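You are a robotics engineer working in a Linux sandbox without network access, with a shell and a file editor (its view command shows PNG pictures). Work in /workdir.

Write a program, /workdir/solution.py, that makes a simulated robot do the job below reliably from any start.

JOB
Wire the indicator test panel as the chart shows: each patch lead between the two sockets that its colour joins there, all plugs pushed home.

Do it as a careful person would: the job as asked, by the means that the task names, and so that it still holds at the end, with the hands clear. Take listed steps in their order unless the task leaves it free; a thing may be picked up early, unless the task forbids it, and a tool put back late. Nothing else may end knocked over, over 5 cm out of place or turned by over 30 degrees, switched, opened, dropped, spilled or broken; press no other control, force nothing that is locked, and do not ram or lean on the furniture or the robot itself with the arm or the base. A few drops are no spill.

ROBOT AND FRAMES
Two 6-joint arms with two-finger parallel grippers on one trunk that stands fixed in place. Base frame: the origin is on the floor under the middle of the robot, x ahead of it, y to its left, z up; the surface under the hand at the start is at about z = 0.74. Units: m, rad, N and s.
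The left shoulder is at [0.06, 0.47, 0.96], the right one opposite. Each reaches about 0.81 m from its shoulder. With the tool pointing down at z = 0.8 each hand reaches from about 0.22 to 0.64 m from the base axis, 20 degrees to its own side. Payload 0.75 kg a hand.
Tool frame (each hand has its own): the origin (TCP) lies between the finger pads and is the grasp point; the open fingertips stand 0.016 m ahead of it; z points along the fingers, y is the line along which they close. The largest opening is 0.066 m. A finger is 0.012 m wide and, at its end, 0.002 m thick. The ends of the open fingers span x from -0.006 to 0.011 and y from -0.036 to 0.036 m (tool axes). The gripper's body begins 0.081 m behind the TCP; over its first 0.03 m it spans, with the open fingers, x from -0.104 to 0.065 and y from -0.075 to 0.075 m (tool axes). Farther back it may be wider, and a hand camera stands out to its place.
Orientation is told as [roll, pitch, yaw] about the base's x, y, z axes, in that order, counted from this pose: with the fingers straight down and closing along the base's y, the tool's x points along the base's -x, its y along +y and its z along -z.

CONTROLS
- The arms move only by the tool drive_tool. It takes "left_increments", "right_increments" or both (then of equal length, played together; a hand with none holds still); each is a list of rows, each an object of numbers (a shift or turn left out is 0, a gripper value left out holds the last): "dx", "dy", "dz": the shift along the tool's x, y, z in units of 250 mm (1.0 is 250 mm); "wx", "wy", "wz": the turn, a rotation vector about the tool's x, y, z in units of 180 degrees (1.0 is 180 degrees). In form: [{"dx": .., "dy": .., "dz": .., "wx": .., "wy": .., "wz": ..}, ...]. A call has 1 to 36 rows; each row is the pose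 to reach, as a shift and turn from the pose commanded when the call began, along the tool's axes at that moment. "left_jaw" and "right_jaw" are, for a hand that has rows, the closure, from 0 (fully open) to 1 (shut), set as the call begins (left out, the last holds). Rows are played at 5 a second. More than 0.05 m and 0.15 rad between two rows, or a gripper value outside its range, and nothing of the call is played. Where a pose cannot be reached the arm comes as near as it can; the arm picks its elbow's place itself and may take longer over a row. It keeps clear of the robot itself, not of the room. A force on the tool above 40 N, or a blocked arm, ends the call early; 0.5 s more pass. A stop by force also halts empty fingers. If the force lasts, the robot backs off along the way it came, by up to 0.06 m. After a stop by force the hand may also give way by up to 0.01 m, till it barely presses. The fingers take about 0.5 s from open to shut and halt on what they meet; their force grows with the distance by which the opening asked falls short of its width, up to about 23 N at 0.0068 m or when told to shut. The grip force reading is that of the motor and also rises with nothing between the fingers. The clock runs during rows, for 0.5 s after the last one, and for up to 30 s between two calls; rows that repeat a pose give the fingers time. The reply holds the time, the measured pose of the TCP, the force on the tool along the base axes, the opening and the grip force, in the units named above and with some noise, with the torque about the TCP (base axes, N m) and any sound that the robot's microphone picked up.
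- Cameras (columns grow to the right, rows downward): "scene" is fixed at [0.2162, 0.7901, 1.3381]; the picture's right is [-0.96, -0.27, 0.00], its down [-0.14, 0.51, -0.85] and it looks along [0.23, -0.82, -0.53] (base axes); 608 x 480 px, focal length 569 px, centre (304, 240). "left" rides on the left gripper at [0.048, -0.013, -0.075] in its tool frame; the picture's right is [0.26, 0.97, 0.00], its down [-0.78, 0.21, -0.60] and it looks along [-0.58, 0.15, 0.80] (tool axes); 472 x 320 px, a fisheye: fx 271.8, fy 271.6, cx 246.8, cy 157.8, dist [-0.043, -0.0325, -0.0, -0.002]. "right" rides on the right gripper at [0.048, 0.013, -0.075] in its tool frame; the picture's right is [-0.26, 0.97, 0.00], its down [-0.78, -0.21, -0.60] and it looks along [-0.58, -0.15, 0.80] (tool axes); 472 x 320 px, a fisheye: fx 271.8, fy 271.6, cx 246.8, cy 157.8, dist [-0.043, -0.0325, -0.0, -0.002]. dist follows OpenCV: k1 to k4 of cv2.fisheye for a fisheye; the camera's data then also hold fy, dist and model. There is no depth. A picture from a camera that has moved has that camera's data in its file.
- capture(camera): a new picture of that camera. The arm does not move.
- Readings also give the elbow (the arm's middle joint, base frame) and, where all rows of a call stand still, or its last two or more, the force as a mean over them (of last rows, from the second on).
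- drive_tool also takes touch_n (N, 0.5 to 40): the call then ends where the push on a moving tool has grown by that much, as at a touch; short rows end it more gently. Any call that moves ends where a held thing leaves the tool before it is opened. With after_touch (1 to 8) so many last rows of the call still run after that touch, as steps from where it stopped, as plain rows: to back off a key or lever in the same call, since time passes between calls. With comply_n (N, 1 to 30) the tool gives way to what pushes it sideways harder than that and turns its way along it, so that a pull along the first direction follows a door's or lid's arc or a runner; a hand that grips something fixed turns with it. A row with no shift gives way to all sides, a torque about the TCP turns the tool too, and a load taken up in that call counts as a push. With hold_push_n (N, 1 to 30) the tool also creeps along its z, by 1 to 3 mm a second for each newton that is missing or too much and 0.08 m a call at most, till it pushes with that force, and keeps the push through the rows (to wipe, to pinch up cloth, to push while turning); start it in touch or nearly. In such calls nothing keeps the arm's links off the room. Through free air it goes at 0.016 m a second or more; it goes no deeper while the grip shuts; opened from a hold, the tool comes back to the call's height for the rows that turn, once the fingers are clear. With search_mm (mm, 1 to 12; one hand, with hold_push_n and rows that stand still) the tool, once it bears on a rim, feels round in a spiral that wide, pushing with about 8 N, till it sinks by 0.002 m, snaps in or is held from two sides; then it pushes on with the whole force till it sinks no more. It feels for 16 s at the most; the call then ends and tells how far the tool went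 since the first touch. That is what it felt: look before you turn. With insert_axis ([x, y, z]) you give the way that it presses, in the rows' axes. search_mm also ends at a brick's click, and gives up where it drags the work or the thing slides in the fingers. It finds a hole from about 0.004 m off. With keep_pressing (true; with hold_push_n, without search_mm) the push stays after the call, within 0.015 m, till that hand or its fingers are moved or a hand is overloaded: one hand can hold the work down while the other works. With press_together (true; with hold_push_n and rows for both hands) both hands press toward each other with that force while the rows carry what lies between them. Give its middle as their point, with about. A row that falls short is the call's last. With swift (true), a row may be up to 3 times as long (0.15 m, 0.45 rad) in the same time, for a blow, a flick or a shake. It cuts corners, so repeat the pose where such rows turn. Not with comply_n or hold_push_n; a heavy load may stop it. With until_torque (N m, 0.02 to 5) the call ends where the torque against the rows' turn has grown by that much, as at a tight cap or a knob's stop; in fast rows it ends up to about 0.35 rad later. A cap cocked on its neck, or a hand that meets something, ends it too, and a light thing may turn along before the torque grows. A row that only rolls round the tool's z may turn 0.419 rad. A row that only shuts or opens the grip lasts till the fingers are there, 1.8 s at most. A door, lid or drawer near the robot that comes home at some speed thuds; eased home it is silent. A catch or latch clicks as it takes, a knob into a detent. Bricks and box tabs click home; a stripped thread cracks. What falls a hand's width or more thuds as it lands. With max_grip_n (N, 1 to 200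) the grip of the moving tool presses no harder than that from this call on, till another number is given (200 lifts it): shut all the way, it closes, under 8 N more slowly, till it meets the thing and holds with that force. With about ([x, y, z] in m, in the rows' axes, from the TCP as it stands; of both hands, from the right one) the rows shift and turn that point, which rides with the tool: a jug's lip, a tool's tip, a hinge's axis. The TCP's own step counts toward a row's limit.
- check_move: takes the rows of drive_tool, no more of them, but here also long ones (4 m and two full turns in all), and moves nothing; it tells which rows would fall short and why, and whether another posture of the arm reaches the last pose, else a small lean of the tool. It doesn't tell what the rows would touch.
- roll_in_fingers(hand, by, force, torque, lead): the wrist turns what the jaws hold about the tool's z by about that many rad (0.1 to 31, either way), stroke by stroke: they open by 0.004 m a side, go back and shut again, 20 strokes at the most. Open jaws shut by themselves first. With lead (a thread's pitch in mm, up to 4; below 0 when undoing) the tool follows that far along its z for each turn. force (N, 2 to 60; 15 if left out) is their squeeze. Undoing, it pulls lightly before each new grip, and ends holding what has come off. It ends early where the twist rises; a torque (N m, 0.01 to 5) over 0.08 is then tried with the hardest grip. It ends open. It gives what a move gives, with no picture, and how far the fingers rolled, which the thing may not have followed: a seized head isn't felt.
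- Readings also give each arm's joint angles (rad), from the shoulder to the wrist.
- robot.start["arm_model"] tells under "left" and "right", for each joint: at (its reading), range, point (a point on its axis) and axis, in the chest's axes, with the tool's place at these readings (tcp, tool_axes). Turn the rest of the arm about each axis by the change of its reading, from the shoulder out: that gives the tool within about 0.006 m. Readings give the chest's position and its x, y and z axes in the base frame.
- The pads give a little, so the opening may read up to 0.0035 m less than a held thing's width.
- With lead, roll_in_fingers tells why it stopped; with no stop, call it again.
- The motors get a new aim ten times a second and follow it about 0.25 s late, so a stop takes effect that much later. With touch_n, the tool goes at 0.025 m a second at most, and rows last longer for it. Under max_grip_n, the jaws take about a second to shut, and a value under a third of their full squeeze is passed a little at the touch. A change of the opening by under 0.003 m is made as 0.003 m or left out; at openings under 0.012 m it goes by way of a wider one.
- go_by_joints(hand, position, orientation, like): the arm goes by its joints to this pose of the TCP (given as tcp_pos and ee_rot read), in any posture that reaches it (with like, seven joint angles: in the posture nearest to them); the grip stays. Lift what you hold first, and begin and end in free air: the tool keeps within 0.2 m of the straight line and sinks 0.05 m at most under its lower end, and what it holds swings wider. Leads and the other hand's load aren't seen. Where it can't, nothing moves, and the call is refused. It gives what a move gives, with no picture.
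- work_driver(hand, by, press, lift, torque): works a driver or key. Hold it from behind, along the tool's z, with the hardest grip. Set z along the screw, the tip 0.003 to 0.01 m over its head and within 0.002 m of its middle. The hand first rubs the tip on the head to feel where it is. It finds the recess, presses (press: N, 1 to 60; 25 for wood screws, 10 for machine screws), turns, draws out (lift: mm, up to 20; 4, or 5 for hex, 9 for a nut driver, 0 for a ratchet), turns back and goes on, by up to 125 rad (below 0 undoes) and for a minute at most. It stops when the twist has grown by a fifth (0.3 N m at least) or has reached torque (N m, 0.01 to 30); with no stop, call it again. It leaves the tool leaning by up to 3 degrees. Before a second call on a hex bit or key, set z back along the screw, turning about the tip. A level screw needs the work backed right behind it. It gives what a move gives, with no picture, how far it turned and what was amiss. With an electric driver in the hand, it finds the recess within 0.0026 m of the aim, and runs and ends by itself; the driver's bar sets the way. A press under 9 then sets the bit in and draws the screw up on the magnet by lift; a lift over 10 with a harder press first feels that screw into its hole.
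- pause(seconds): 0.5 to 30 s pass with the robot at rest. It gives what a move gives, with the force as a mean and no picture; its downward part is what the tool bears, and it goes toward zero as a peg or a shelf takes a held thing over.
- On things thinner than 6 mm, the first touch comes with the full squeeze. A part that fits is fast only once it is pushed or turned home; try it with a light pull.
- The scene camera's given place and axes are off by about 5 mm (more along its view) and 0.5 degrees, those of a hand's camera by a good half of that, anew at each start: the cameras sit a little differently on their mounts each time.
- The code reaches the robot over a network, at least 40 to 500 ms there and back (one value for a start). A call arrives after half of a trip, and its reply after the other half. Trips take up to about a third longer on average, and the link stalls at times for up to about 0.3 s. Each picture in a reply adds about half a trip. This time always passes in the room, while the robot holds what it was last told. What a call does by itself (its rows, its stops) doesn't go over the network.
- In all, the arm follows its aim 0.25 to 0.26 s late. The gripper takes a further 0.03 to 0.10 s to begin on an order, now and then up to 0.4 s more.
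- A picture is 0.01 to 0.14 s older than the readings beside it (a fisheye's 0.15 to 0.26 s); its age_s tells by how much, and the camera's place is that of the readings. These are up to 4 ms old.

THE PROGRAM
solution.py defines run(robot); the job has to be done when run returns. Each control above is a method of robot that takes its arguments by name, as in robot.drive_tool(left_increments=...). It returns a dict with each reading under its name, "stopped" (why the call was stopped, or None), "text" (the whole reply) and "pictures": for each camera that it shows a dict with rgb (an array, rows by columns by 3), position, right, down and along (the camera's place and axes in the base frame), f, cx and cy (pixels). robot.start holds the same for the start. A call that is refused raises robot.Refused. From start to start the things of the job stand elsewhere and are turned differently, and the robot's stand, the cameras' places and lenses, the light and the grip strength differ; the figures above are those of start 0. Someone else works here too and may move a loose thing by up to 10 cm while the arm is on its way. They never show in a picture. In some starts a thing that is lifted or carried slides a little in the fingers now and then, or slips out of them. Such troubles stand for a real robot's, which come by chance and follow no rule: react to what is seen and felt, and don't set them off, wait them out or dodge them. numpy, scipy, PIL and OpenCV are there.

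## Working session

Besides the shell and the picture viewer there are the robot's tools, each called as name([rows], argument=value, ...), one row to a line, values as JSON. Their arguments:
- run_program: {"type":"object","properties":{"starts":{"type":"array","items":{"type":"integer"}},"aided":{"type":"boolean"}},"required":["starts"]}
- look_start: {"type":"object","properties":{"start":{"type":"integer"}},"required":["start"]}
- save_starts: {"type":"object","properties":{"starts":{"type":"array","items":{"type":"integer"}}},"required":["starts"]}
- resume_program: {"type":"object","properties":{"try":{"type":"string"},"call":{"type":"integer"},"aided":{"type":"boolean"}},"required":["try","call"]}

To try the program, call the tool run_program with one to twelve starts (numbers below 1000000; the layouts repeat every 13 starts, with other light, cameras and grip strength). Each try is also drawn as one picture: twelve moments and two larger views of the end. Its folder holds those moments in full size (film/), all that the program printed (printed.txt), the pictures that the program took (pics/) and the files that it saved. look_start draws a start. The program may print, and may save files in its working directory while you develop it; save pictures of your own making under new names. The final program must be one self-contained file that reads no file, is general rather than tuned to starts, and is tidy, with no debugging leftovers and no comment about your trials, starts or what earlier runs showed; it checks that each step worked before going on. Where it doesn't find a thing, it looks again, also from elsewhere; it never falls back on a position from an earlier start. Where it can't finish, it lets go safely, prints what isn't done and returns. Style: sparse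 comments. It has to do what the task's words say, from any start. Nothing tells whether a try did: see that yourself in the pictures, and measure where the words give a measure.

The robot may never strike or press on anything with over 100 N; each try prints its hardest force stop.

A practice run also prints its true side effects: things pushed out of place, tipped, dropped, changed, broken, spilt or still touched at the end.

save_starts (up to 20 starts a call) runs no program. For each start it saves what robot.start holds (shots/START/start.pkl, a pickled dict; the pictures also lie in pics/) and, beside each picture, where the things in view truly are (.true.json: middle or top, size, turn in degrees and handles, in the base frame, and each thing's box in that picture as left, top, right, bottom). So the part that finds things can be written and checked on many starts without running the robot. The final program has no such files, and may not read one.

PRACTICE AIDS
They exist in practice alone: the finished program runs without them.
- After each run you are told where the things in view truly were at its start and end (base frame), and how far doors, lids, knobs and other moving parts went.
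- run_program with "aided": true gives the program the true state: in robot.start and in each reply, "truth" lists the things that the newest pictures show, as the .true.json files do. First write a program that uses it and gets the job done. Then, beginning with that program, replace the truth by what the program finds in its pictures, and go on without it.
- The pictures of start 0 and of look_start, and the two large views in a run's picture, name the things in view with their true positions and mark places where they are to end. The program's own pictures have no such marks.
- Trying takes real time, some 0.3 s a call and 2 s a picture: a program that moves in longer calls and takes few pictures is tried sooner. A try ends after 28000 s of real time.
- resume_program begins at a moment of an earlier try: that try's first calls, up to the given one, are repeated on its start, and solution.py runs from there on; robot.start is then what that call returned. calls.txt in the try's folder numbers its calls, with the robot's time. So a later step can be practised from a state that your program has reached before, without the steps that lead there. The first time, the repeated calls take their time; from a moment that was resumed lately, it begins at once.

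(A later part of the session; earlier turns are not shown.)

```bash
cd /workdir; cat src/10_geom.py src/20_panel.py src/25_chart.py
```

```text
"""Wires the indicator test panel as its chart shows.

All work is done in the panel's frame: origin on the table under the middle of the socket face,
x into the panel, y to the left, z up. The printed face serves as a marker from which the hand
cameras learn where the hands truly are.
"""
import collections
import contextlib
import copy
import functools
import itertools

import cv2
import numpy as np
from scipy.linalg import block_diag
from scipy.ndimage import gaussian_filter1d
from scipy.spatial.transform import Rotation

X, Y, Z = np.eye(3)
FINGERS_DOWN = np.diag([-1.0, 1.0, -1.0])


def turn(vector):
    return Rotation.from_rotvec(vector).as_matrix()


def turn_between(start, end):
    return Rotation.from_matrix(end @ start.T).as_rotvec()


def unit(v):
    v = np.asarray(v, float)
    return v / (np.linalg.norm(v, axis=-1, keepdims=True) + 1e-12)


def variances(*spreads):
    return np.diag(np.hstack(spreads) ** 2)


def heading(yaw):
    return np.array([np.cos(yaw), np.sin(yaw), 0.0])


def wrap(angle):
    return (angle + np.pi) % (2 * np.pi) - np.pi


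def tool_axes(tilt, yaw=0.0, lean=0.0):
    """Fingers tilted forward along the heading yaw, the hand leaning about that heading."""
    return turn(Z * yaw) @ turn(X * lean) @ turn(-Y * tilt) @ FINGERS_DOWN


def plane_grid(origin, across, down, columns, rows):
    return origin + columns[None, :, None] * across + rows[:, None, None] * down


class View:
    """One picture with its camera."""

    def __init__(self, picture):
        self.rgb = np.ascontiguousarray(picture["rgb"], np.uint8)
        self.position = np.array(picture["position"], float)
        u, _, vt = np.linalg.svd(np.column_stack([picture[k] for k in ("right", "down", "along")]))
        self.axes = u @ vt
        self.focal = np.array([picture["f"], picture.get("fy", picture["f"])], float)
        self.centre = np.array([picture["cx"], picture["cy"]], float)
        self.dist = np.array(picture["dist"], float) if picture.get("model") == "fisheye" else None
        self.clear = np.ones(self.rgb.shape[:2], np.uint8)
        if self.dist is not None:
            rows, columns = np.indices(self.clear.shape)
            radius = np.hypot(columns - self.centre[0], rows - self.centre[1])
            self.clear[radius > 0.9 * self.focal[0]] = 0

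    def placed(self, position, axes):
        view = copy.copy(self)
        view.position, view.axes = position, axes
        return view

    def _stretch(self, angle):
        k, a2 = self.dist, angle * angle
        return 1 + a2 * (k[0] + a2 * (k[1] + a2 * (k[2] + a2 * k[3])))

    def project(self, points):
        v = (np.asarray(points) - self.position) @ self.axes
        if self.dist is None:
            return v[..., :2] / np.maximum(v[..., 2:], 1e-3) * self.focal + self.centre
        radius = np.hypot(v[..., 0], v[..., 1]) + 1e-12
        angle = np.minimum(np.arctan2(radius, v[..., 2]), 1.3)
        return v[..., :2] * (angle * self._stretch(angle) / radius)[..., None] * self.focal + self.centre

    def pick(self, image, pixels, smooth=True, border=cv2.BORDER_CONSTANT):
        pixels = np.asarray(pixels, np.float32)
        grid = pixels if pixels.ndim == 3 else pixels.reshape(1, -1, 2)
        values = cv2.remap(image, grid, None, cv2.INTER_LINEAR if smooth else cv2.INTER_NEAREST, borderMode=border)
        return values.reshape(pixels.shape[:-1] + image.shape[2:])

    def sees(self, pixels):
        return self.pick(self.clear, pixels, smooth=False) > 0

    def rectify(self, points, image=None):
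        """The picture at a grid of points, and where these are in sight."""
        pixels = self.project(points)
        return self.pick(self.rgb if image is None else image, pixels, border=cv2.BORDER_REPLICATE), self.sees(pixels)

    def outline(self, points, tangents, outwards):
        """Pixels of edge points, and the edge's normals there on the side of the outward directions."""
        pixels = self.project(points)
        along = unit(self.project(points + 1e-4 * tangents) - pixels)
        normals = np.column_stack([along[:, 1], -along[:, 0]])
        side = ((self.project(points + 1e-4 * outwards) - pixels) * normals).sum(1)
        return pixels, normals * np.sign(side)[:, None]


def find_edges(view, image, pixels, normals, reach):
    """Offset and height of the best rise of the image along each normal."""
    steps = np.arange(-reach - 2, reach + 2.01, 0.5)
    profile = view.pick(image, pixels[:, None] + normals[:, None] * steps[:, None], border=cv2.BORDER_REPLICATE)
    slope = 2 * gaussian_filter1d(profile, 1.5, axis=1, order=1)
    nearness = 1 - 0.4 * (steps / (reach + 1)) ** 2
    best = np.argmax((slope * nearness)[:, 3:-3], axis=1) + 3
    a, b, c = (slope[np.arange(len(best)), best + k] for k in (-1, 0, 1))
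    peaked = (b >= a - 0.02 * abs(b)) & (b >= c - 0.02 * abs(b))
    fraction = np.clip(0.5 * (a - c) / np.minimum(a - 2 * b + c, -1e-9), -1, 1)
    return steps[best] + 0.5 * fraction, np.where(peaked, b, 0.0)


class EdgeFit:
    """Moves a model's outline onto the edges of an image that is brighter outside it.

    outline(x) gives pixels and normals; prior and cov are what is known of x beforehand.
    """

    def __init__(self, view, image, outline, prior, cov, reaches, least, start=None, weights=1.0, noise=0.6):
        prior, spread = np.asarray(prior, float), np.linalg.cholesky(cov)
        x = prior.copy() if start is None else np.array(start, float)
        for reach in reaches:
            pixels, normals = outline(x)
            offsets, heights = find_edges(view, image, pixels, normals, reach)
            self.visible = view.sees(pixels) & view.sees(pixels + 2 * normals) & view.sees(pixels - 2 * normals)
            found = self.visible & (heights > least) & view.sees(pixels + normals * offsets[:, None])
            slopes = np.column_stack([((outline(x + 1e-3 * d)[0] - pixels) * normals).sum(1) * 1e3
                                      for d in spread.T])
            known, step, scale = np.linalg.solve(spread, x - prior), np.zeros(len(x)), max(0.5, reach / 4)
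            for _ in range(6):
                misses = offsets - slopes @ step
                weight = found * weights / (1 + (misses / scale) ** 2) ** 2 / max(noise, scale) ** 2
                normal = (slopes.T * weight) @ slopes + np.eye(len(x))
                step = np.linalg.solve(normal, (slopes.T * weight) @ offsets - known)
            x = x + spread @ step
        self.x = x
        self.misses = offsets - slopes @ step
        self.inliers = found & (np.abs(self.misses) < 1.0)
        self.share = self.inliers.sum() / max(1, self.visible.sum())
        self.cov = spread @ np.linalg.inv(normal) @ spread.T
        self.surprise = np.linalg.norm(known + step)


def edge_points(start, end, outward, count):
    start, end = np.array(start, float), np.array(end, float)
    points = start + (end - start) * ((np.arange(count) + 0.5) / count)[:, None]
    return np.stack([points, np.tile(unit(end - start), (count, 1)), np.tile(outward, (count, 1))], axis=1)


# ---------------------------------------------------------------- the panel

PANEL_HALF, FACE_LOW, FACE_HIGH = 0.289, 0.0033, 0.077
GROUP_Y = 0.145 * np.array([1.5, 0.5, -0.5, -1.5])
SOCKET_Y = (GROUP_Y[:, None] + [0.034, -0.034]).ravel()
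SOCKET_Z, DISC_RADIUS = 0.04, 0.00805
BAND_HALF, BAND_LOW, BAND_HIGH = 0.068, 0.0577, 0.0749
SOCKET_NAMES = ["FUSE IN", "FUSE OUT", "BATTERY +", "BATTERY -", "FLASHER FEED", "FLASHER LOAD", "LAMP -", "LAMP +"]
# Sizes of the printed words: the groups' titles, and the labels under the sockets.
TITLE_WIDTHS = (0.046, 0.084, 0.083, 0.052)
LABEL_SIZES = ((0.02, 0.015), (0.045, 0.015), (0.012, 0.013), (0.02, 0.005),
               (0.047, 0.012), (0.047, 0.012), (0.02, 0.005), (0.012, 0.013))


def socket_place(number):
    return np.array([0.0, SOCKET_Y[number], SOCKET_Z])


def face_edges():
    """Points, tangents and directions from dark to light on the printed face."""
    parts = []
    for y in GROUP_Y:
        left, right = y + BAND_HALF, y - BAND_HALF
        parts.append(edge_points([0, left, BAND_LOW], [0, right, BAND_LOW], -Z, 26))
        parts.append(edge_points([0, left, BAND_HIGH], [0, right, BAND_HIGH], Z, 14))
        for end, outward in ((left, Y), (right, -Y)):
            parts.append(edge_points([0, end, BAND_LOW + 0.002], [0, end, BAND_HIGH - 0.002], outward, 5))
    for number in range(len(SOCKET_Y)):
        angles = np.linspace(0, 2 * np.pi, 16, endpoint=False)
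        radial = np.outer(np.cos(angles), Y) + np.outer(np.sin(angles), Z)
        parts.append(np.stack([socket_place(number) + DISC_RADIUS * radial, np.cross(X, radial), radial], axis=1))
    parts.append(edge_points([0, PANEL_HALF, FACE_LOW], [0, -PANEL_HALF, FACE_LOW], Z, 80))
    return np.concatenate(parts).transpose(1, 0, 2)


FACE_EDGES = face_edges()
FACE_CELL = 0.0025


def contrast(image, seen):
    """Brightness against that of the surroundings; zero where nothing is seen."""
    seen = seen.astype(np.float32)
    level = np.log(image.astype(np.float32) + 15)
    near, wide = (cv2.GaussianBlur(level * seen, (0, 0), s) / (cv2.GaussianBlur(seen, (0, 0), s) + 1e-3) for s in (0.9, 5))
    return np.clip(near - wide, -0.5, 0.5) * seen


def face_pattern():
    y, z = np.meshgrid(np.arange(0.30, -0.3001, -FACE_CELL), np.arange(0.083, -0.0021, -FACE_CELL))
    shade = np.where((z > FACE_LOW) & (z < FACE_HIGH) & (np.abs(y) < PANEL_HALF), 190.0, 120.0)
    for middle, width in zip(GROUP_Y, TITLE_WIDTHS):
        shade[(np.abs(y - middle) < BAND_HALF) & (z > BAND_LOW) & (z < BAND_HIGH)] = 55
        shade[(np.abs(y - middle) < width / 2) & (z > BAND_LOW + 0.002) & (z < BAND_HIGH - 0.002)] = 110
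    for middle, (width, height) in zip(SOCKET_Y, LABEL_SIZES):
        shade[np.hypot(y - middle, z - SOCKET_Z) < DISC_RADIUS] = 80
        shade[(np.abs(y - middle) < width / 2) & (z < 0.027) & (z > 0.027 - height)] = 115
    return contrast(shade, np.ones(shade.shape))


FACE_PATTERN = face_pattern()


def search_face(view, span):
    """Likely corrections (shift, turn) of the camera's pose, the best first. span: x, y, z and yaw."""
    reach_y, reach_z = (FACE_CELL * np.ceil(s / FACE_CELL) for s in span[1:3])
    columns = np.arange(-0.30 - reach_y, 0.3001 + reach_y, FACE_CELL)
    rows = np.arange(-0.083 - reach_z, 0.0021 + reach_z, FACE_CELL)
    grid = plane_grid(np.zeros(3), -Y, -Z, columns, rows)
    blue = np.ascontiguousarray(view.rgb[..., 2])

    def around(reach, step):
        return step * np.arange(-int(reach / step), int(reach / step) + 1)

    found = []
    step = float(np.clip(-0.05 * view.position[0], 0.006, 0.015))
    for depth, roll, yaw in itertools.product(around(span[0], step), (-0.04, 0.0, 0.04), around(span[3], 0.05)):
        rotation = np.array([roll, 0.0, yaw])
        image, seen = view.placed(view.position + depth * X, turn(rotation) @ view.axes).rectify(grid, blue)
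        score = cv2.matchTemplate(contrast(image, seen), FACE_PATTERN, cv2.TM_CCORR)
        score -= 0.35 * cv2.matchTemplate(seen.astype(np.float32), FACE_PATTERN ** 2, cv2.TM_CCORR)
        _, best, _, (column, row) = cv2.minMaxLoc(score)
        found.append((best, np.array([depth, column * FACE_CELL - reach_y, row * FACE_CELL - reach_z]), rotation))
    return sorted(found, key=lambda f: -f[0])


def fit_face(view, pivot, cov, start, reaches):
    """Fits a shift and a turn about the pivot that put the camera where it truly is."""
    def outline(x):
        rotation = turn(x[3:6])
        moved = view.placed(pivot + x[:3] + rotation @ (view.position - pivot), rotation @ view.axes)
        pixels, normals = moved.outline(*FACE_EDGES)
        return pixels + x[6] * normals, normals

    blue = view.rgb[..., 2].astype(np.float32)
    least = max(3.0, 0.025 * np.percentile(blue, 85))
    return EdgeFit(view, blue, outline, np.zeros(7), block_diag(cov, 0.15 ** 2), reaches, least, start=np.r_[start, 0.0])


def face_found(fit):
    on_sides = np.abs(FACE_EDGES[1][:, 2]) > 0.7
    return fit.inliers.sum() >= 18 and fit.share > 0.55 and (fit.inliers & on_sides).sum() >= 4


def locate_by_face(view, pivot, cov, span):
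    """The fit of the face in this view, or None; span is how far off the camera's pose may be."""
    fits = [fit_face(view, pivot, cov, np.zeros(6), (7, 4, 2, 1.5))] if span[1] < 0.04 else []
    if not (fits and face_found(fits[0]) and fits[0].share > 0.8):
        for _, shift, rotation in search_face(view, span)[:3]:
            start = np.r_[shift + (np.eye(3) - turn(rotation)) @ (view.position - pivot), rotation]
            fits.append(fit_face(view, pivot, cov, start, (6, 4, 3, 2, 1.5)))
    return max(filter(face_found, fits), key=lambda f: f.inliers.sum(), default=None)


# ---------------------------------------------------------------- the fingers

# One finger in the tool frame, with y counted outward from its tip's inner face.
TIP_NEAR, TIP_FAR = np.array([0.008, 0.0003, 0.017]), np.array([-0.0018, 0.0, 0.0159])
FINGER_FAR, FINGER_BACK = np.array([-0.015, 0.0035, -0.02]), np.array([0.0117, 0.0119, -0.005])
FINGER_PARTS = [
    np.array([TIP_NEAR, TIP_FAR, [-0.029, 0.007, -0.058], [-0.02, 0.03, -0.058], [0.018, 0.03, -0.04], [0.019, 0.006, -0.045]]),
    np.array([[x, y, z] for x, z in ((0.018, -0.044), (0.025, -0.05), (0.027, -0.057), (0.02, -0.07), (-0.02, -0.07))
              for y in (0.007, 0.03)]),
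]


def both_fingers(points, width):
    return [(np.asarray(points) + [0, width / 2, 0]) * [1, side, 1] for side in (1, -1)]


def finger_mask(view, width, margin=3):
    """Where the fingers are in a view that is placed in the tool frame."""
    mask = np.zeros(view.clear.shape, np.uint8)
    for part in FINGER_PARTS:
        for corners in both_fingers(part, width):
            for trio in itertools.combinations(corners, 3):
                rim = np.concatenate([np.linspace(trio[i - 1], trio[i], 6) for i in range(3)])
                cv2.fillPoly(mask, [np.round(view.project(rim)).astype(np.int32)], 1)
    return cv2.dilate(mask, cv2.getStructuringElement(cv2.MORPH_ELLIPSE, (2 * margin + 1,) * 2)) > 0


def fit_mount(view, brightest, width):
    """The camera's true place in the tool frame, from the outline of the open fingers."""
    inside = np.array([0.005, 0.003, 0.005])
    edges = np.concatenate([edge_points(a + 0.1 * (b - a), b - 0.1 * (b - a), (a + b) / 2 - inside, count) for a, b, count in
                            ((TIP_FAR, FINGER_FAR, 14), (TIP_NEAR, TIP_FAR, 8), (FINGER_BACK, TIP_NEAR, 12))])
    points = np.concatenate(both_fingers(edges[:, 0], width))
    tangents = np.concatenate(both_fingers(edges[:, 1], 0))
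    pixels = view.project(points)
    along = unit(view.project(points + 1e-4 * tangents) - pixels)
    normals = np.column_stack([along[:, 1], -along[:, 0]])
    middles = np.repeat(view.project(np.array(both_fingers(inside, width))), len(edges), axis=0)
    normals *= np.sign(((pixels - middles) * normals).sum(1))[:, None]

    def outline(x):
        return view.placed(view.position + x, view.axes).project(points), normals

    image = np.minimum(brightest, np.percentile(brightest, 60)).astype(np.float32)
    fits = [EdgeFit(view, image, outline, np.zeros(3), variances([0.005] * 3), (20, 14, 8, 4, 2), 6.0, start=start)
            for start in (np.zeros(3), 0.006 * X, -0.006 * X)]
    best = max(fits, key=lambda f: f.share)
    return (view.position + best.x, best.share)



# ---------------------------------------------------------------- the chart

COLOURS = ("red", "yellow", "green", "black")
CHART_MIDDLE, CHART_LEAN, CHART_CELL = np.array([0.15, 0.0, 0.24]), 0.5, 0.0015


def disc(radius):
    return cv2.getStructuringElement(cv2.MORPH_ELLIPSE, (2 * radius + 1,) * 2)


def peaks(score, least, apart):
    """Columns and rows of the local maxima, the highest first."""
    rows, columns = np.nonzero((score == cv2.dilate(score, disc(apart))) & (score > least))
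    order = np.argsort(-score[rows, columns])
    return np.column_stack([columns[order], rows[order]])


def hues(image):
    """How red, yellow and green an image with values of about 1 is."""
    r, g, b = np.moveaxis(image, -1, 0)
    return {"red": (r - g) / (r + 0.1), "yellow": (np.minimum(r, g) - b) / (g + 0.1), "green": (g - r) / (g + 0.1)}


def ink_colour(tint):
    shares = {**hues(tint), "black": 0.25}
    return max(shares, key=shares.get)


def read_chart(view):
    """The colours of the chart's row of dots, one for each socket from the left, or None."""
    grid = plane_grid(CHART_MIDDLE, -Y, -turn(Y * CHART_LEAN) @ Z,
                      np.arange(-0.33, 0.33, CHART_CELL), np.arange(-0.16, 0.16, CHART_CELL))
    image, seen = view.rectify(grid)
    image = cv2.GaussianBlur(image.astype(np.float32), (0, 0), 1.0)
    tint = image / (cv2.blur(cv2.dilate(image, disc(12)), (15, 15)) + 1)
    ink = 1 - tint.min(axis=2)
    solid = cv2.GaussianBlur(cv2.erode(ink, disc(2)), (0, 0), 1.0) - cv2.medianBlur((255 * ink).astype(np.uint8), 19) / np.float32(255)
    dots = peaks(solid * seen, 0.15, 7)[:80]
    strengths = solid[dots[:, 1], dots[:, 0]]
    inks = [ink_colour(tint[row, column]) for column, row in dots]
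    shares = (SOCKET_Y[0] - SOCKET_Y) / (SOCKET_Y[0] - SOCKET_Y[-1])
    best, answer = 0.0, None
    for first, last in itertools.permutations(dots, 2):
        if not (0.24 < (last - first)[0] * CHART_CELL < 0.4 and abs((last - first)[1]) < 0.15 * (last - first)[0]):
            continue
        gaps = np.linalg.norm(first + shares[:, None, None] * (last - first) - dots, axis=2)
        row = gaps.argmin(axis=1)
        colours = [inks[index] for index in row]
        if gaps.min(axis=1).max() < 6 and sorted(colours) == sorted(COLOURS * 2) and strengths[row].sum() > best:
            best, answer = strengths[row].sum(), colours
    return answer
```

```bash
cd /workdir; cat src/30_plug.py src/35_table.py src/60_plan.py
```

```text
# ---------------------------------------------------------------- the plugs

PIN, BODY, RELIEF = 0.016, 0.029, 0.011
RADIUS, ROUNDING, RELIEF_RADII = 0.0062, 0.0003, (0.0042, 0.0026)
LYING_Z = 0.0064


class Plug:
    """Where a plug is: the middle of its body's front, and the direction of its pin."""

    def __init__(self, colour, front, axis):
        self.colour, self.front, self.axis = colour, np.array(front, float), unit(axis)

    def at(self, ahead):
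        return self.front + ahead * self.axis

    @property
    def yaw(self):
        return np.arctan2(self.axis[1], self.axis[0])

    @property
    def middle(self):
        return self.at(-BODY / 2)

    def near(self, other, distance):
        return np.linalg.norm(self.middle - other.middle) < distance

    def carried(self, place, axes):
        """From the frame of a tool at this pose to the frame that the pose is given in."""
        return Plug(self.colour, place + axes @ self.front, axes @ self.axis)

    def seen_from(self, place, axes):
        return self.carried(-axes.T @ place, axes.T)


def backdrop(rgb, colour):
    """An image that is dark where it has the colour."""
    r, g, b = np.moveaxis(rgb.astype(np.float32), -1, 0)
    return {"black": np.minimum(r, 130), "red": 1.35 * g - r, "green": r - g, "yellow": 1.6 * b - (r + g) / 2}[colour]


def plug_contour(camera_ahead):
    """Rows of (way ahead, radius, angle from the camera's side, end) for a plug's outline; end is 0 along the sides."""
    rows = []
    for side in (1, -1):
        rows += [(-share * BODY, RADIUS, side, 0) for share in np.linspace(0.08, 0.92, 10)]
        rows += [(-BODY - share * RELIEF, np.interp(share, (0, 1), RELIEF_RADII), side, 0) for share in np.linspace(0.4, 0.9, 5)]
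    beyond_front, beyond_rear = np.pi * (camera_ahead > 0), np.pi * (camera_ahead < -BODY)
    rows += [(-ROUNDING, RADIUS - ROUNDING, angle + beyond_front, 1) for angle in np.linspace(-1.3, 1.3, 15)]
    rows += [(ROUNDING - BODY, RADIUS - ROUNDING, angle + beyond_rear, -1) for angle in np.outer((1, -1), np.linspace(0.93, 1.33, 5)).ravel()]
    return np.array(rows).T


def plug_outline(view, plug, contour):
    ahead, radius, angle, end = contour
    offset = view.position - plug.front
    toward = offset - (offset @ plug.axis) * plug.axis
    taper = np.where(ahead < -BODY, (RELIEF_RADII[0] - RELIEF_RADII[1]) / RELIEF, 0.0)
    grazing = np.arccos(np.clip((radius - taper * (ahead - offset @ plug.axis)) / np.linalg.norm(toward), -1, 1))
    angle = np.where(end == 0, angle * grazing, angle)
    radial = np.outer(np.cos(angle), unit(toward)) + np.outer(np.sin(angle), np.cross(plug.axis, unit(toward)))
    points = plug.front + np.outer(ahead, plug.axis) + radius[:, None] * radial
    tangents = np.where(end[:, None] == 0, plug.axis + taper[:, None] * radial, np.cross(plug.axis, radial))
    normals = unit(np.cross(points - view.position, tangents))
    normals *= np.sign((normals * (0.3 * radial + np.outer(end, plug.axis))).sum(1))[:, None]
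    return view.outline(points + ROUNDING * np.abs(end)[:, None] * normals, tangents, normals)


def fit_plug(view, guess, spreads, pivot=-BODY / 2, reaches=(10, 6, 3, 2, 1.5), start=None, up=Z):
    """Fits a plug's outline. spreads: how far it may be off along itself, sideways, up, in yaw and in pitch."""
    side = unit(np.cross(up, guess.axis))
    frame = np.column_stack([guess.axis, side, np.cross(guess.axis, side)])
    contour = plug_contour((view.position - guess.front) @ guess.axis)

    def moved(x):
        axis = unit(frame @ [1, x[3], x[4]])
        return Plug(guess.colour, guess.at(pivot) + frame @ x[:3] - pivot * axis, axis)

    def outline(x):
        pixels, normals = plug_outline(view, moved(x), contour)
        return pixels + x[5] * normals, normals

    fit = EdgeFit(view, backdrop(view.rgb, guess.colour), outline, np.zeros(6), variances(spreads, 0.2), reaches, 2.5, start=start)
    fit.plug, fit.moved, fit.front_rim = moved(fit.x), moved, contour[3] > 0
    return fit


def best_fit(fits):
    return max(fits, key=lambda fit: fit.inliers.sum() - 0.1 * fit.surprise ** 2)


def fit_pin(view, body):
    """The fitted plug, pitched so that the tip of its grey pin is where it shows against the wood; or None."""
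    red, _, blue = np.moveaxis(view.rgb.astype(np.float32) + 10, -1, 0)
    contour = np.array([(PIN - 0.0005, 0.0017, angle, 1) for angle in np.linspace(-0.9, 0.9, 7)]).T
    fit = EdgeFit(view, 100 * (red - blue) / (red + blue), lambda x: plug_outline(view, body.moved(x), contour),
                  body.x, 4 * body.cov, (6, 3, 2, 1.5), 1.5)
    plog('  pin', int(fit.inliers.sum()), round(fit.surprise, 1), np.degrees(fit.x[4] - body.x[4]))  #DBG
    return body.moved(fit.x) if fit.inliers.sum() >= 5 and fit.surprise < 2.2 else None


def riders(view, plug, foremost=0.013):
    """The points along a held plug at which another lead's cord hides it."""
    aheads = np.arange(-BODY - RELIEF, foremost, 0.0005)
    axis = plug.front + aheads[:, None] * plug.axis
    aside = np.outer((aheads > 0.002 - BODY) & (aheads < -0.002), 0.6 * RADIUS * unit(np.cross(plug.axis, view.position - plug.middle)))
    lines = view.project(np.array([axis - aside, axis, axis + aside]))
    image = cv2.GaussianBlur(view.rgb, (0, 0), 1.0).astype(np.float32) / 80
    tint = view.pick(image, lines)
    bright = tint.max(axis=2) + 0.1
    around = view.pick(cv2.morphologyEx(image.max(axis=2), cv2.MORPH_CLOSE, disc(11)), lines) + 0.1
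    shares = {**hues(tint), "black": (1 - bright / around) * (np.ptp(tint, axis=2) < 0.35 * bright)}
    hidden = np.any([share > 0.47 for colour, share in shares.items() if colour != plug.colour], axis=0) & view.sees(lines)
    RIDE[:] = [(float(np.sort((share * view.sees(lines)).max(axis=0))[-3]), c) for c, share in shares.items() if c != plug.colour]  #DBG
    return axis[cv2.erode(hidden.astype(np.uint8), np.ones((1, 3)), borderValue=0).any(axis=0)]
RIDE = []  #DBG


# ---------------------------------------------------------------- the table

TABLE_CELL = 0.0015
TABLE = plane_grid(LYING_Z * Z, -Y, -X, np.arange(-0.5, 0.5, TABLE_CELL), np.arange(0.004, 0.4, TABLE_CELL))


def table_cells(points):
    offset = (TABLE[0, 0] - points) / TABLE_CELL
    return offset[..., [1, 0]].astype(np.float32)


def plug_template(yaw):
    span = TABLE_CELL * np.arange(-24, 25)
    offsets = plane_grid(np.zeros(3), -Y, -X, span, span)
    ahead, aside = offsets @ heading(yaw) - BODY / 2, np.abs(offsets @ heading(yaw + np.pi / 2))
    body = (ahead < 0) & (ahead > -BODY) & (aside < 0.0052)
    relief = (ahead <= -BODY) & (ahead > -0.047) & (aside < 0.0025)
    around = (ahead < 0.014) & (ahead > -0.047) & (aside < 0.013) & \
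        ((aside > 0.0085) | (ahead > 0.005) | ((ahead < -BODY - 0.004) & (aside > 0.0055)))
    template = (body | relief) / (body | relief).sum() - around / around.sum()
    return cv2.GaussianBlur(template.astype(np.float32), (0, 0), 0.6)


TEMPLATE_YAWS = np.linspace(-np.pi, np.pi, 32, endpoint=False)
TEMPLATES = [plug_template(yaw) for yaw in TEMPLATE_YAWS]


class TableView:
    """A view laid onto the table: how much each place has of each lead's colour."""

    def __init__(self, view):
        self.view = view
        image, seen = view.rectify(TABLE)
        rays = TABLE - view.position
        self.range = np.linalg.norm(rays, axis=2)
        self.seen = seen & (self.range < 0.42) & (-rays[..., 2] > 0.4 * self.range)
        image = image.astype(np.float32) + 4
        wood = self.seen & (image[..., 0] > 1.1 * image[..., 2]) & (image[..., 1] > 50)
        image /= np.median(image[wood], axis=0) if wood.any() else 255
        bright = image[..., :2].max(axis=2)
        ground = np.clip(cv2.blur(cv2.morphologyEx(bright, cv2.MORPH_CLOSE, disc(10)), (7, 7)), 0.45, 1.1)
        shares = {**hues(image), "black": 0.95 - bright / ground}
        self.colours = {name: np.clip((share - 0.12) / 0.3, 0, 1) * self.seen for name, share in shares.items()}
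        self.colours["black"] *= 1 - np.maximum(self.colours["red"], self.colours["green"])

    def plugs(self, colour):
        """Fits of the plugs of this colour that lie in view."""
        amount = self.colours[colour].astype(np.float32)
        padded = np.pad(amount, 30)
        fits = []
        for column, row in peaks(cv2.GaussianBlur(amount, (0, 0), 3.5), 0.42, 7)[:12]:
            scores = np.array([cv2.matchTemplate(padded[row:row + 61, column:column + 61], t, cv2.TM_CCORR) for t in TEMPLATES])
            index, down, across = np.unravel_index(scores.argmax(), scores.shape)
            if scores.max() < 0.35:
                continue
            middle = TABLE[row, column] - TABLE_CELL * np.array([down - 6, across - 6, 0])
            axis = heading(TEMPLATE_YAWS[index])
            fit = max((fit_plug(self.view, Plug(colour, middle + way * axis * BODY / 2, way * axis), (0.004, 0.003, 0.001, 0.12, 0.03),
                                reaches=(5, 3, 2, 1.5)) for way in (1, -1)), key=lambda f: f.inliers.sum())
            fit.score = scores.max()
            if not any(fit.plug.near(other.plug, 0.009) for other in fits):
                fits.append(fit)
        return fits

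    def clutter(self, plug, back):
        """For each colour, how much of it lies where the fingers would take the plug, or close by."""
        side = np.cross(Z, plug.axis)
        aside, ahead = np.arange(-0.028, 0.0281, 0.001), np.arange(-0.025, 0.0151, 0.001)
        cells = table_cells(plane_grid(plug.at(-back), side, plug.axis, aside, ahead))
        ray = self.view.position - plug.middle
        beside = np.abs(aside) > RADIUS * np.hypot(1, ray @ side / ray[2]) + 0.0025
        amounts = {}
        for colour, amount in self.colours.items():
            other = colour != plug.colour
            patch = np.clip(2.5 * cv2.remap(amount.astype(np.float32), cells, None, cv2.INTER_LINEAR) - 0.9, 0, 1) * (beside | other)
            at_fingers = patch[np.abs(ahead) < 0.0095][:, np.abs(aside) < 0.0155]
            amounts[colour] = float(at_fingers.max(axis=1).mean() + 0.3 * other * patch.max(axis=1).mean())
        return amounts

    def encloses_other_lead(self, plug, back):
        """Whether another coloured lead runs between fingers that straddle the plug; black is too like their shadow."""
        jaws = plane_grid(plug.at(-back), np.cross(Z, plug.axis), plug.axis, np.linspace(-0.012, 0.012, 25), np.linspace(-0.008, 0.016, 25))
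        others = np.max([amount for colour, amount in self.colours.items() if colour not in (plug.colour, "black")], axis=0)
        return (cv2.remap(others.astype(np.float32), table_cells(jaws), None, cv2.INTER_LINEAR).max(axis=1) > 0.55).mean() > 0.4


def crowding_of(tables, but):
    """A function that tells how close points are to leads other than that of one colour, or to unseen places."""
    nearest = np.argmin([np.where(t.seen, t.range, np.inf) for t in tables], axis=0)
    taken = np.array([np.where(t.seen, np.max([t.colours[c] for c in COLOURS if c != but], axis=0), 1) for t in tables], np.float32)
    taken = np.clip(2 * np.take_along_axis(taken, nearest[None], axis=0)[0] - 0.7, 0, 1)
    near = cv2.blur(cv2.dilate(taken, np.ones((37, 17))), (27, 21))
    return lambda points: cv2.remap(near, table_cells(points)[None], None, cv2.INTER_LINEAR, borderValue=1)[0]


# ---------------------------------------------------------------- the order of the moves

CORD = 0.40
TILTS = {np.radians(degrees): cost for degrees, cost in ((10, 0.5), (15, 0.1), (20, 0.0), (25, 0.2), (30, 0.6))}
TABLE_LEANS = {np.radians(degrees): cost for degrees, cost in ((0, 0.0), (8, 0.4), (16, 1.2), (25, 3.0))}
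SOCKET_LEANS = {np.radians(degrees): cost for degrees, cost in ((0, 0.0), (10, 0.1), (20, 0.3), (30, 0.7))}
MOVE_COST, COVER_COST, CLUTTER_COST, SHADE_COST, LOOP_COST, TWIST_COST = 2.5, 2.8, 4.0, 6.0, 0.6, 0.6

# A move's cost includes the moves that follow it. With a goal and a landing place, the lead is hoisted and its other plug
# is laid there; with a landing place alone, the plug is tugged there.
Move = collections.namedtuple("Move", "cost start goal hand grip end_grip landing", defaults=[None] * 6)


def cheapest(moves):
    return min(moves, key=lambda move: move.cost, default=Move(np.inf))


def dearer(move, cost, **changes):
    return move._replace(cost=move.cost + cost, **changes)


def easiest_lean(hand, leans, poses):
    """The cost and the lean with which the hand best reaches the poses that the function gives for a lean."""
    best = (np.inf, 0.0)
    for lean, cost in leans.items():
        if cost < best[0]:
            best = min(best, (cost + max(hand.strain(*pose) for pose in poses(-hand.side * lean)), -hand.side * lean))
    return best


class Place:
    """Where a plug is or could be put: on the table or in a socket."""

    def __init__(self, plug, socket=None, back=0.013, clutter=None, doubt=0.0):
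        self.plug, self.socket, self.back, self.clutter, self.doubt = plug, socket, back, clutter or {}, doubt
        self.y, self.known_grips, self.tails = plug.middle[1], {}, []

    def grips(self, hand, backward=False):
        """For each tilt, the cost of the best grip here and that grip."""
        if (hand, backward) not in self.known_grips:
            grips = self.known_grips[hand, backward] = {}
            for tilt, tilt_cost in TILTS.items():
                cost, lean = easiest_lean(hand, TABLE_LEANS if self.socket is None else SOCKET_LEANS,
                                          lambda lean: self.poses(Grip(tilt, lean, self.back, backward)))
                if np.isfinite(cost):
                    grips[tilt] = (cost + tilt_cost / 2, Grip(tilt, lean, self.back, backward))
        return self.known_grips[hand, backward]

    def poses(self, grip):
        if self.socket is None:
            return [grip.pose(self.plug), grip.pose(self.plug, 0.06)]
        axes = tool_axes(grip.tilt, 0.0, grip.lean)
        return [(self.plug.at(-grip.back - gap) - axes @ PAD, axes) for gap in (0.002, 0.05)]

    def taking(self, hands):
        return cheapest(Move(cost, self, None, hand, grip) for hand in hands for cost, grip in self.grips(hand).values())

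    def shade(self, sockets):
        """How much plugs in these sockets are in the fingers' way here: 1 where they would be hit."""
        fingers = plane_grid(self.plug.at(-self.back), np.cross(Z, self.plug.axis), self.plug.axis,
                             np.linspace(-0.034, 0.034, 9), np.array([0.01, -0.02]))
        gaps = [np.hypot(np.minimum(fingers[..., 0] + BODY + RELIEF, 0), fingers[..., 1] - socket.y).min() - RADIUS for socket in sockets]
        return np.clip((0.022 - min(gaps, default=1)) / 0.018, 0, 1) ** 2


class Socket(Place):
    """A socket with what is known of the plug in it; gap is None while there is none."""

    def __init__(self, number, colour):
        super().__init__(Plug(colour, socket_place(number), X), number)
        self.gap, self.force, self.presses, self.extra_presses = None, 14.0, 0, 0


class Lead:
    """A lead with its two sockets and the places where its loose plugs were seen."""

    def __init__(self, colour, sockets):
        self.colour, self.sockets, self.loose = colour, [s for s in sockets if s.plug.colour == colour], []
        self.relays = []
        t = np.linspace(0, 1, 50)[:, None]
        one, other = (socket.plug.at(-BODY - RELIEF) for socket in self.sockets)
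        loops = (one + (other - one) * t ** 2 * (3 - 2 * t) - 4 * t * (1 - t) * depth * X for depth in np.arange(0.02, 0.3, 0.005))
        self.loop = next(loop for loop in loops if np.linalg.norm(np.diff(loop, axis=0), axis=1).sum() > CORD)[:, :2]

    @property
    def plugged(self):
        return [socket for socket in self.sockets if socket.gap is not None]

    def hinders(self, place, wired_by_then):
        """The cost of taking another lead's plug, with this one as it was seen, or as it will lie once it is wired."""
        sockets = self.sockets if wired_by_then else self.plugged
        cost = SHADE_COST * place.shade(sockets)
        if len(sockets) == 2 and self.sockets[0].y > place.y > self.sockets[1].y:
            cost += LOOP_COST
        if not wired_by_then:
            return cost + CLUTTER_COST * place.clutter.get(self.colour, 0.0)
        along = np.array([place.plug.at(ahead)[:2] for ahead in (0.005, -0.01, -0.025)])
        return cost + COVER_COST * np.exp(-(np.linalg.norm(self.loop[:, None] - along, axis=2).min() / 0.022) ** 2)


def hindrance(place, leads, before=()):
    return place.doubt + sum(lead.hinders(place, lead in before) for lead in leads if lead.colour != place.plug.colour)


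def best_order(leads, hands):
    """The leads with loose plugs, in the order in which they lie least in each other's way."""
    @functools.lru_cache(None)
    def cost(lead, before):
        return min(hindrance(place, leads, before) + min(place.taking(hands).cost, 2 * MOVE_COST) for place in lead.loose)

    return min(itertools.permutations(lead for lead in leads if lead.loose),
               key=lambda order: sum(cost(lead, frozenset(order[:index])) for index, lead in enumerate(order)))


class Route:
    """Seeks the moves that bring a lead's plugs into their sockets, by way of clear spots where one hand can't do it."""

    def __init__(self, lead, hands, spots):
        self.lead, self.hands, self.spots = lead, hands, spots
        for name in ("carry", "landing_cost", "last_plug", "first_plug"):
            setattr(self, name, functools.lru_cache(None)(getattr(self, name)))

    def carry(self, hand, start, goal, backward=False):
        ends = goal.grips(hand, backward)
        again = sum(0.7 + 2 * goal.plug.near(spot, 0.03) for spot in self.lead.relays if goal.socket is None)
        return cheapest(Move(MOVE_COST + cost + ends[tilt][0] + goal.doubt + again + backward, start, goal, hand, grip, ends[tilt][1])
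                        for tilt, (cost, grip) in start.grips(hand, backward).items() if tilt in ends)

    def relays(self, start):
        """Plain moves to a spot; a plug that points away from the panel may be gripped from its front and turned."""
        return [self.carry(hand, start, spot, backward) for hand in self.hands for spot in self.spots
                for backward in (False, True)[:1 + (abs(start.plug.yaw) > 1.2)] if spot is not start]

    def other(self, socket):
        return self.lead.sockets[socket is self.lead.sockets[0]]

    def last_plug(self, start, plugged, relays):
        moves = [self.carry(hand, start, self.other(plugged)) for hand in self.hands]
        if relays:
            moves += [dearer(move, self.last_plug(move.goal, plugged, relays - 1).cost) for move in self.relays(start)
                      if move.goal and np.linalg.norm(move.goal.plug.front - plugged.plug.front) < 0.8 * CORD]
        return cheapest(moves)

    def landing_cost(self, hand, spot):
        lever = PAD - HOOK * tool_axes(np.radians(20)).T @ X
        return spot.doubt + nose_up(hand, touchdown(spot.plug) + (HANG + 0.025) * Z, lever)[0]

    def hoists(self, move, side, relays):
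        """The move with each landing place; side tells on which side of the held plug the other one lay."""
        goal = move.goal
        for spot in self.spots:
            apart = spot.y - goal.y
            if goal.socket is None:
                width, rest = abs(apart), min(self.first_plug(place, 0, relays - 1).cost for place in (goal, spot))
            else:
                width, rest = apart * np.sign(self.other(goal).y - goal.y), self.last_plug(spot, goal, 1).cost
            bow = 4 * np.clip((0.085 - width) / 0.05, 0, 1.5) ** 2 + 25 * max(0.0, abs(apart) - 0.2) + TWIST_COST * (apart * side < 0)
            yield dearer(move, self.landing_cost(move.hand, spot) + bow + rest, landing=spot)

    def first_plug(self, start, side, relays):
        carries = [self.carry(hand, start, goal) for hand in self.hands for goal in self.lead.sockets + self.spots * (relays > 0)]
        moves = [hoisted for move in carries if move.goal for hoisted in self.hoists(move, side, relays)]
        if relays:
            moves += [dearer(move, self.first_plug(move.goal, 0, relays - 1).cost) for move in self.relays(start)
                      if move.goal and move.grip.backward]
        return cheapest(moves)

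    def next_move(self, start):
        if self.lead.plugged:
            return self.last_plug(start, self.lead.plugged[0], 2)
        return self.first_plug(start, np.sign(sum(place.y - start.y for place in self.lead.loose)), 2)
```

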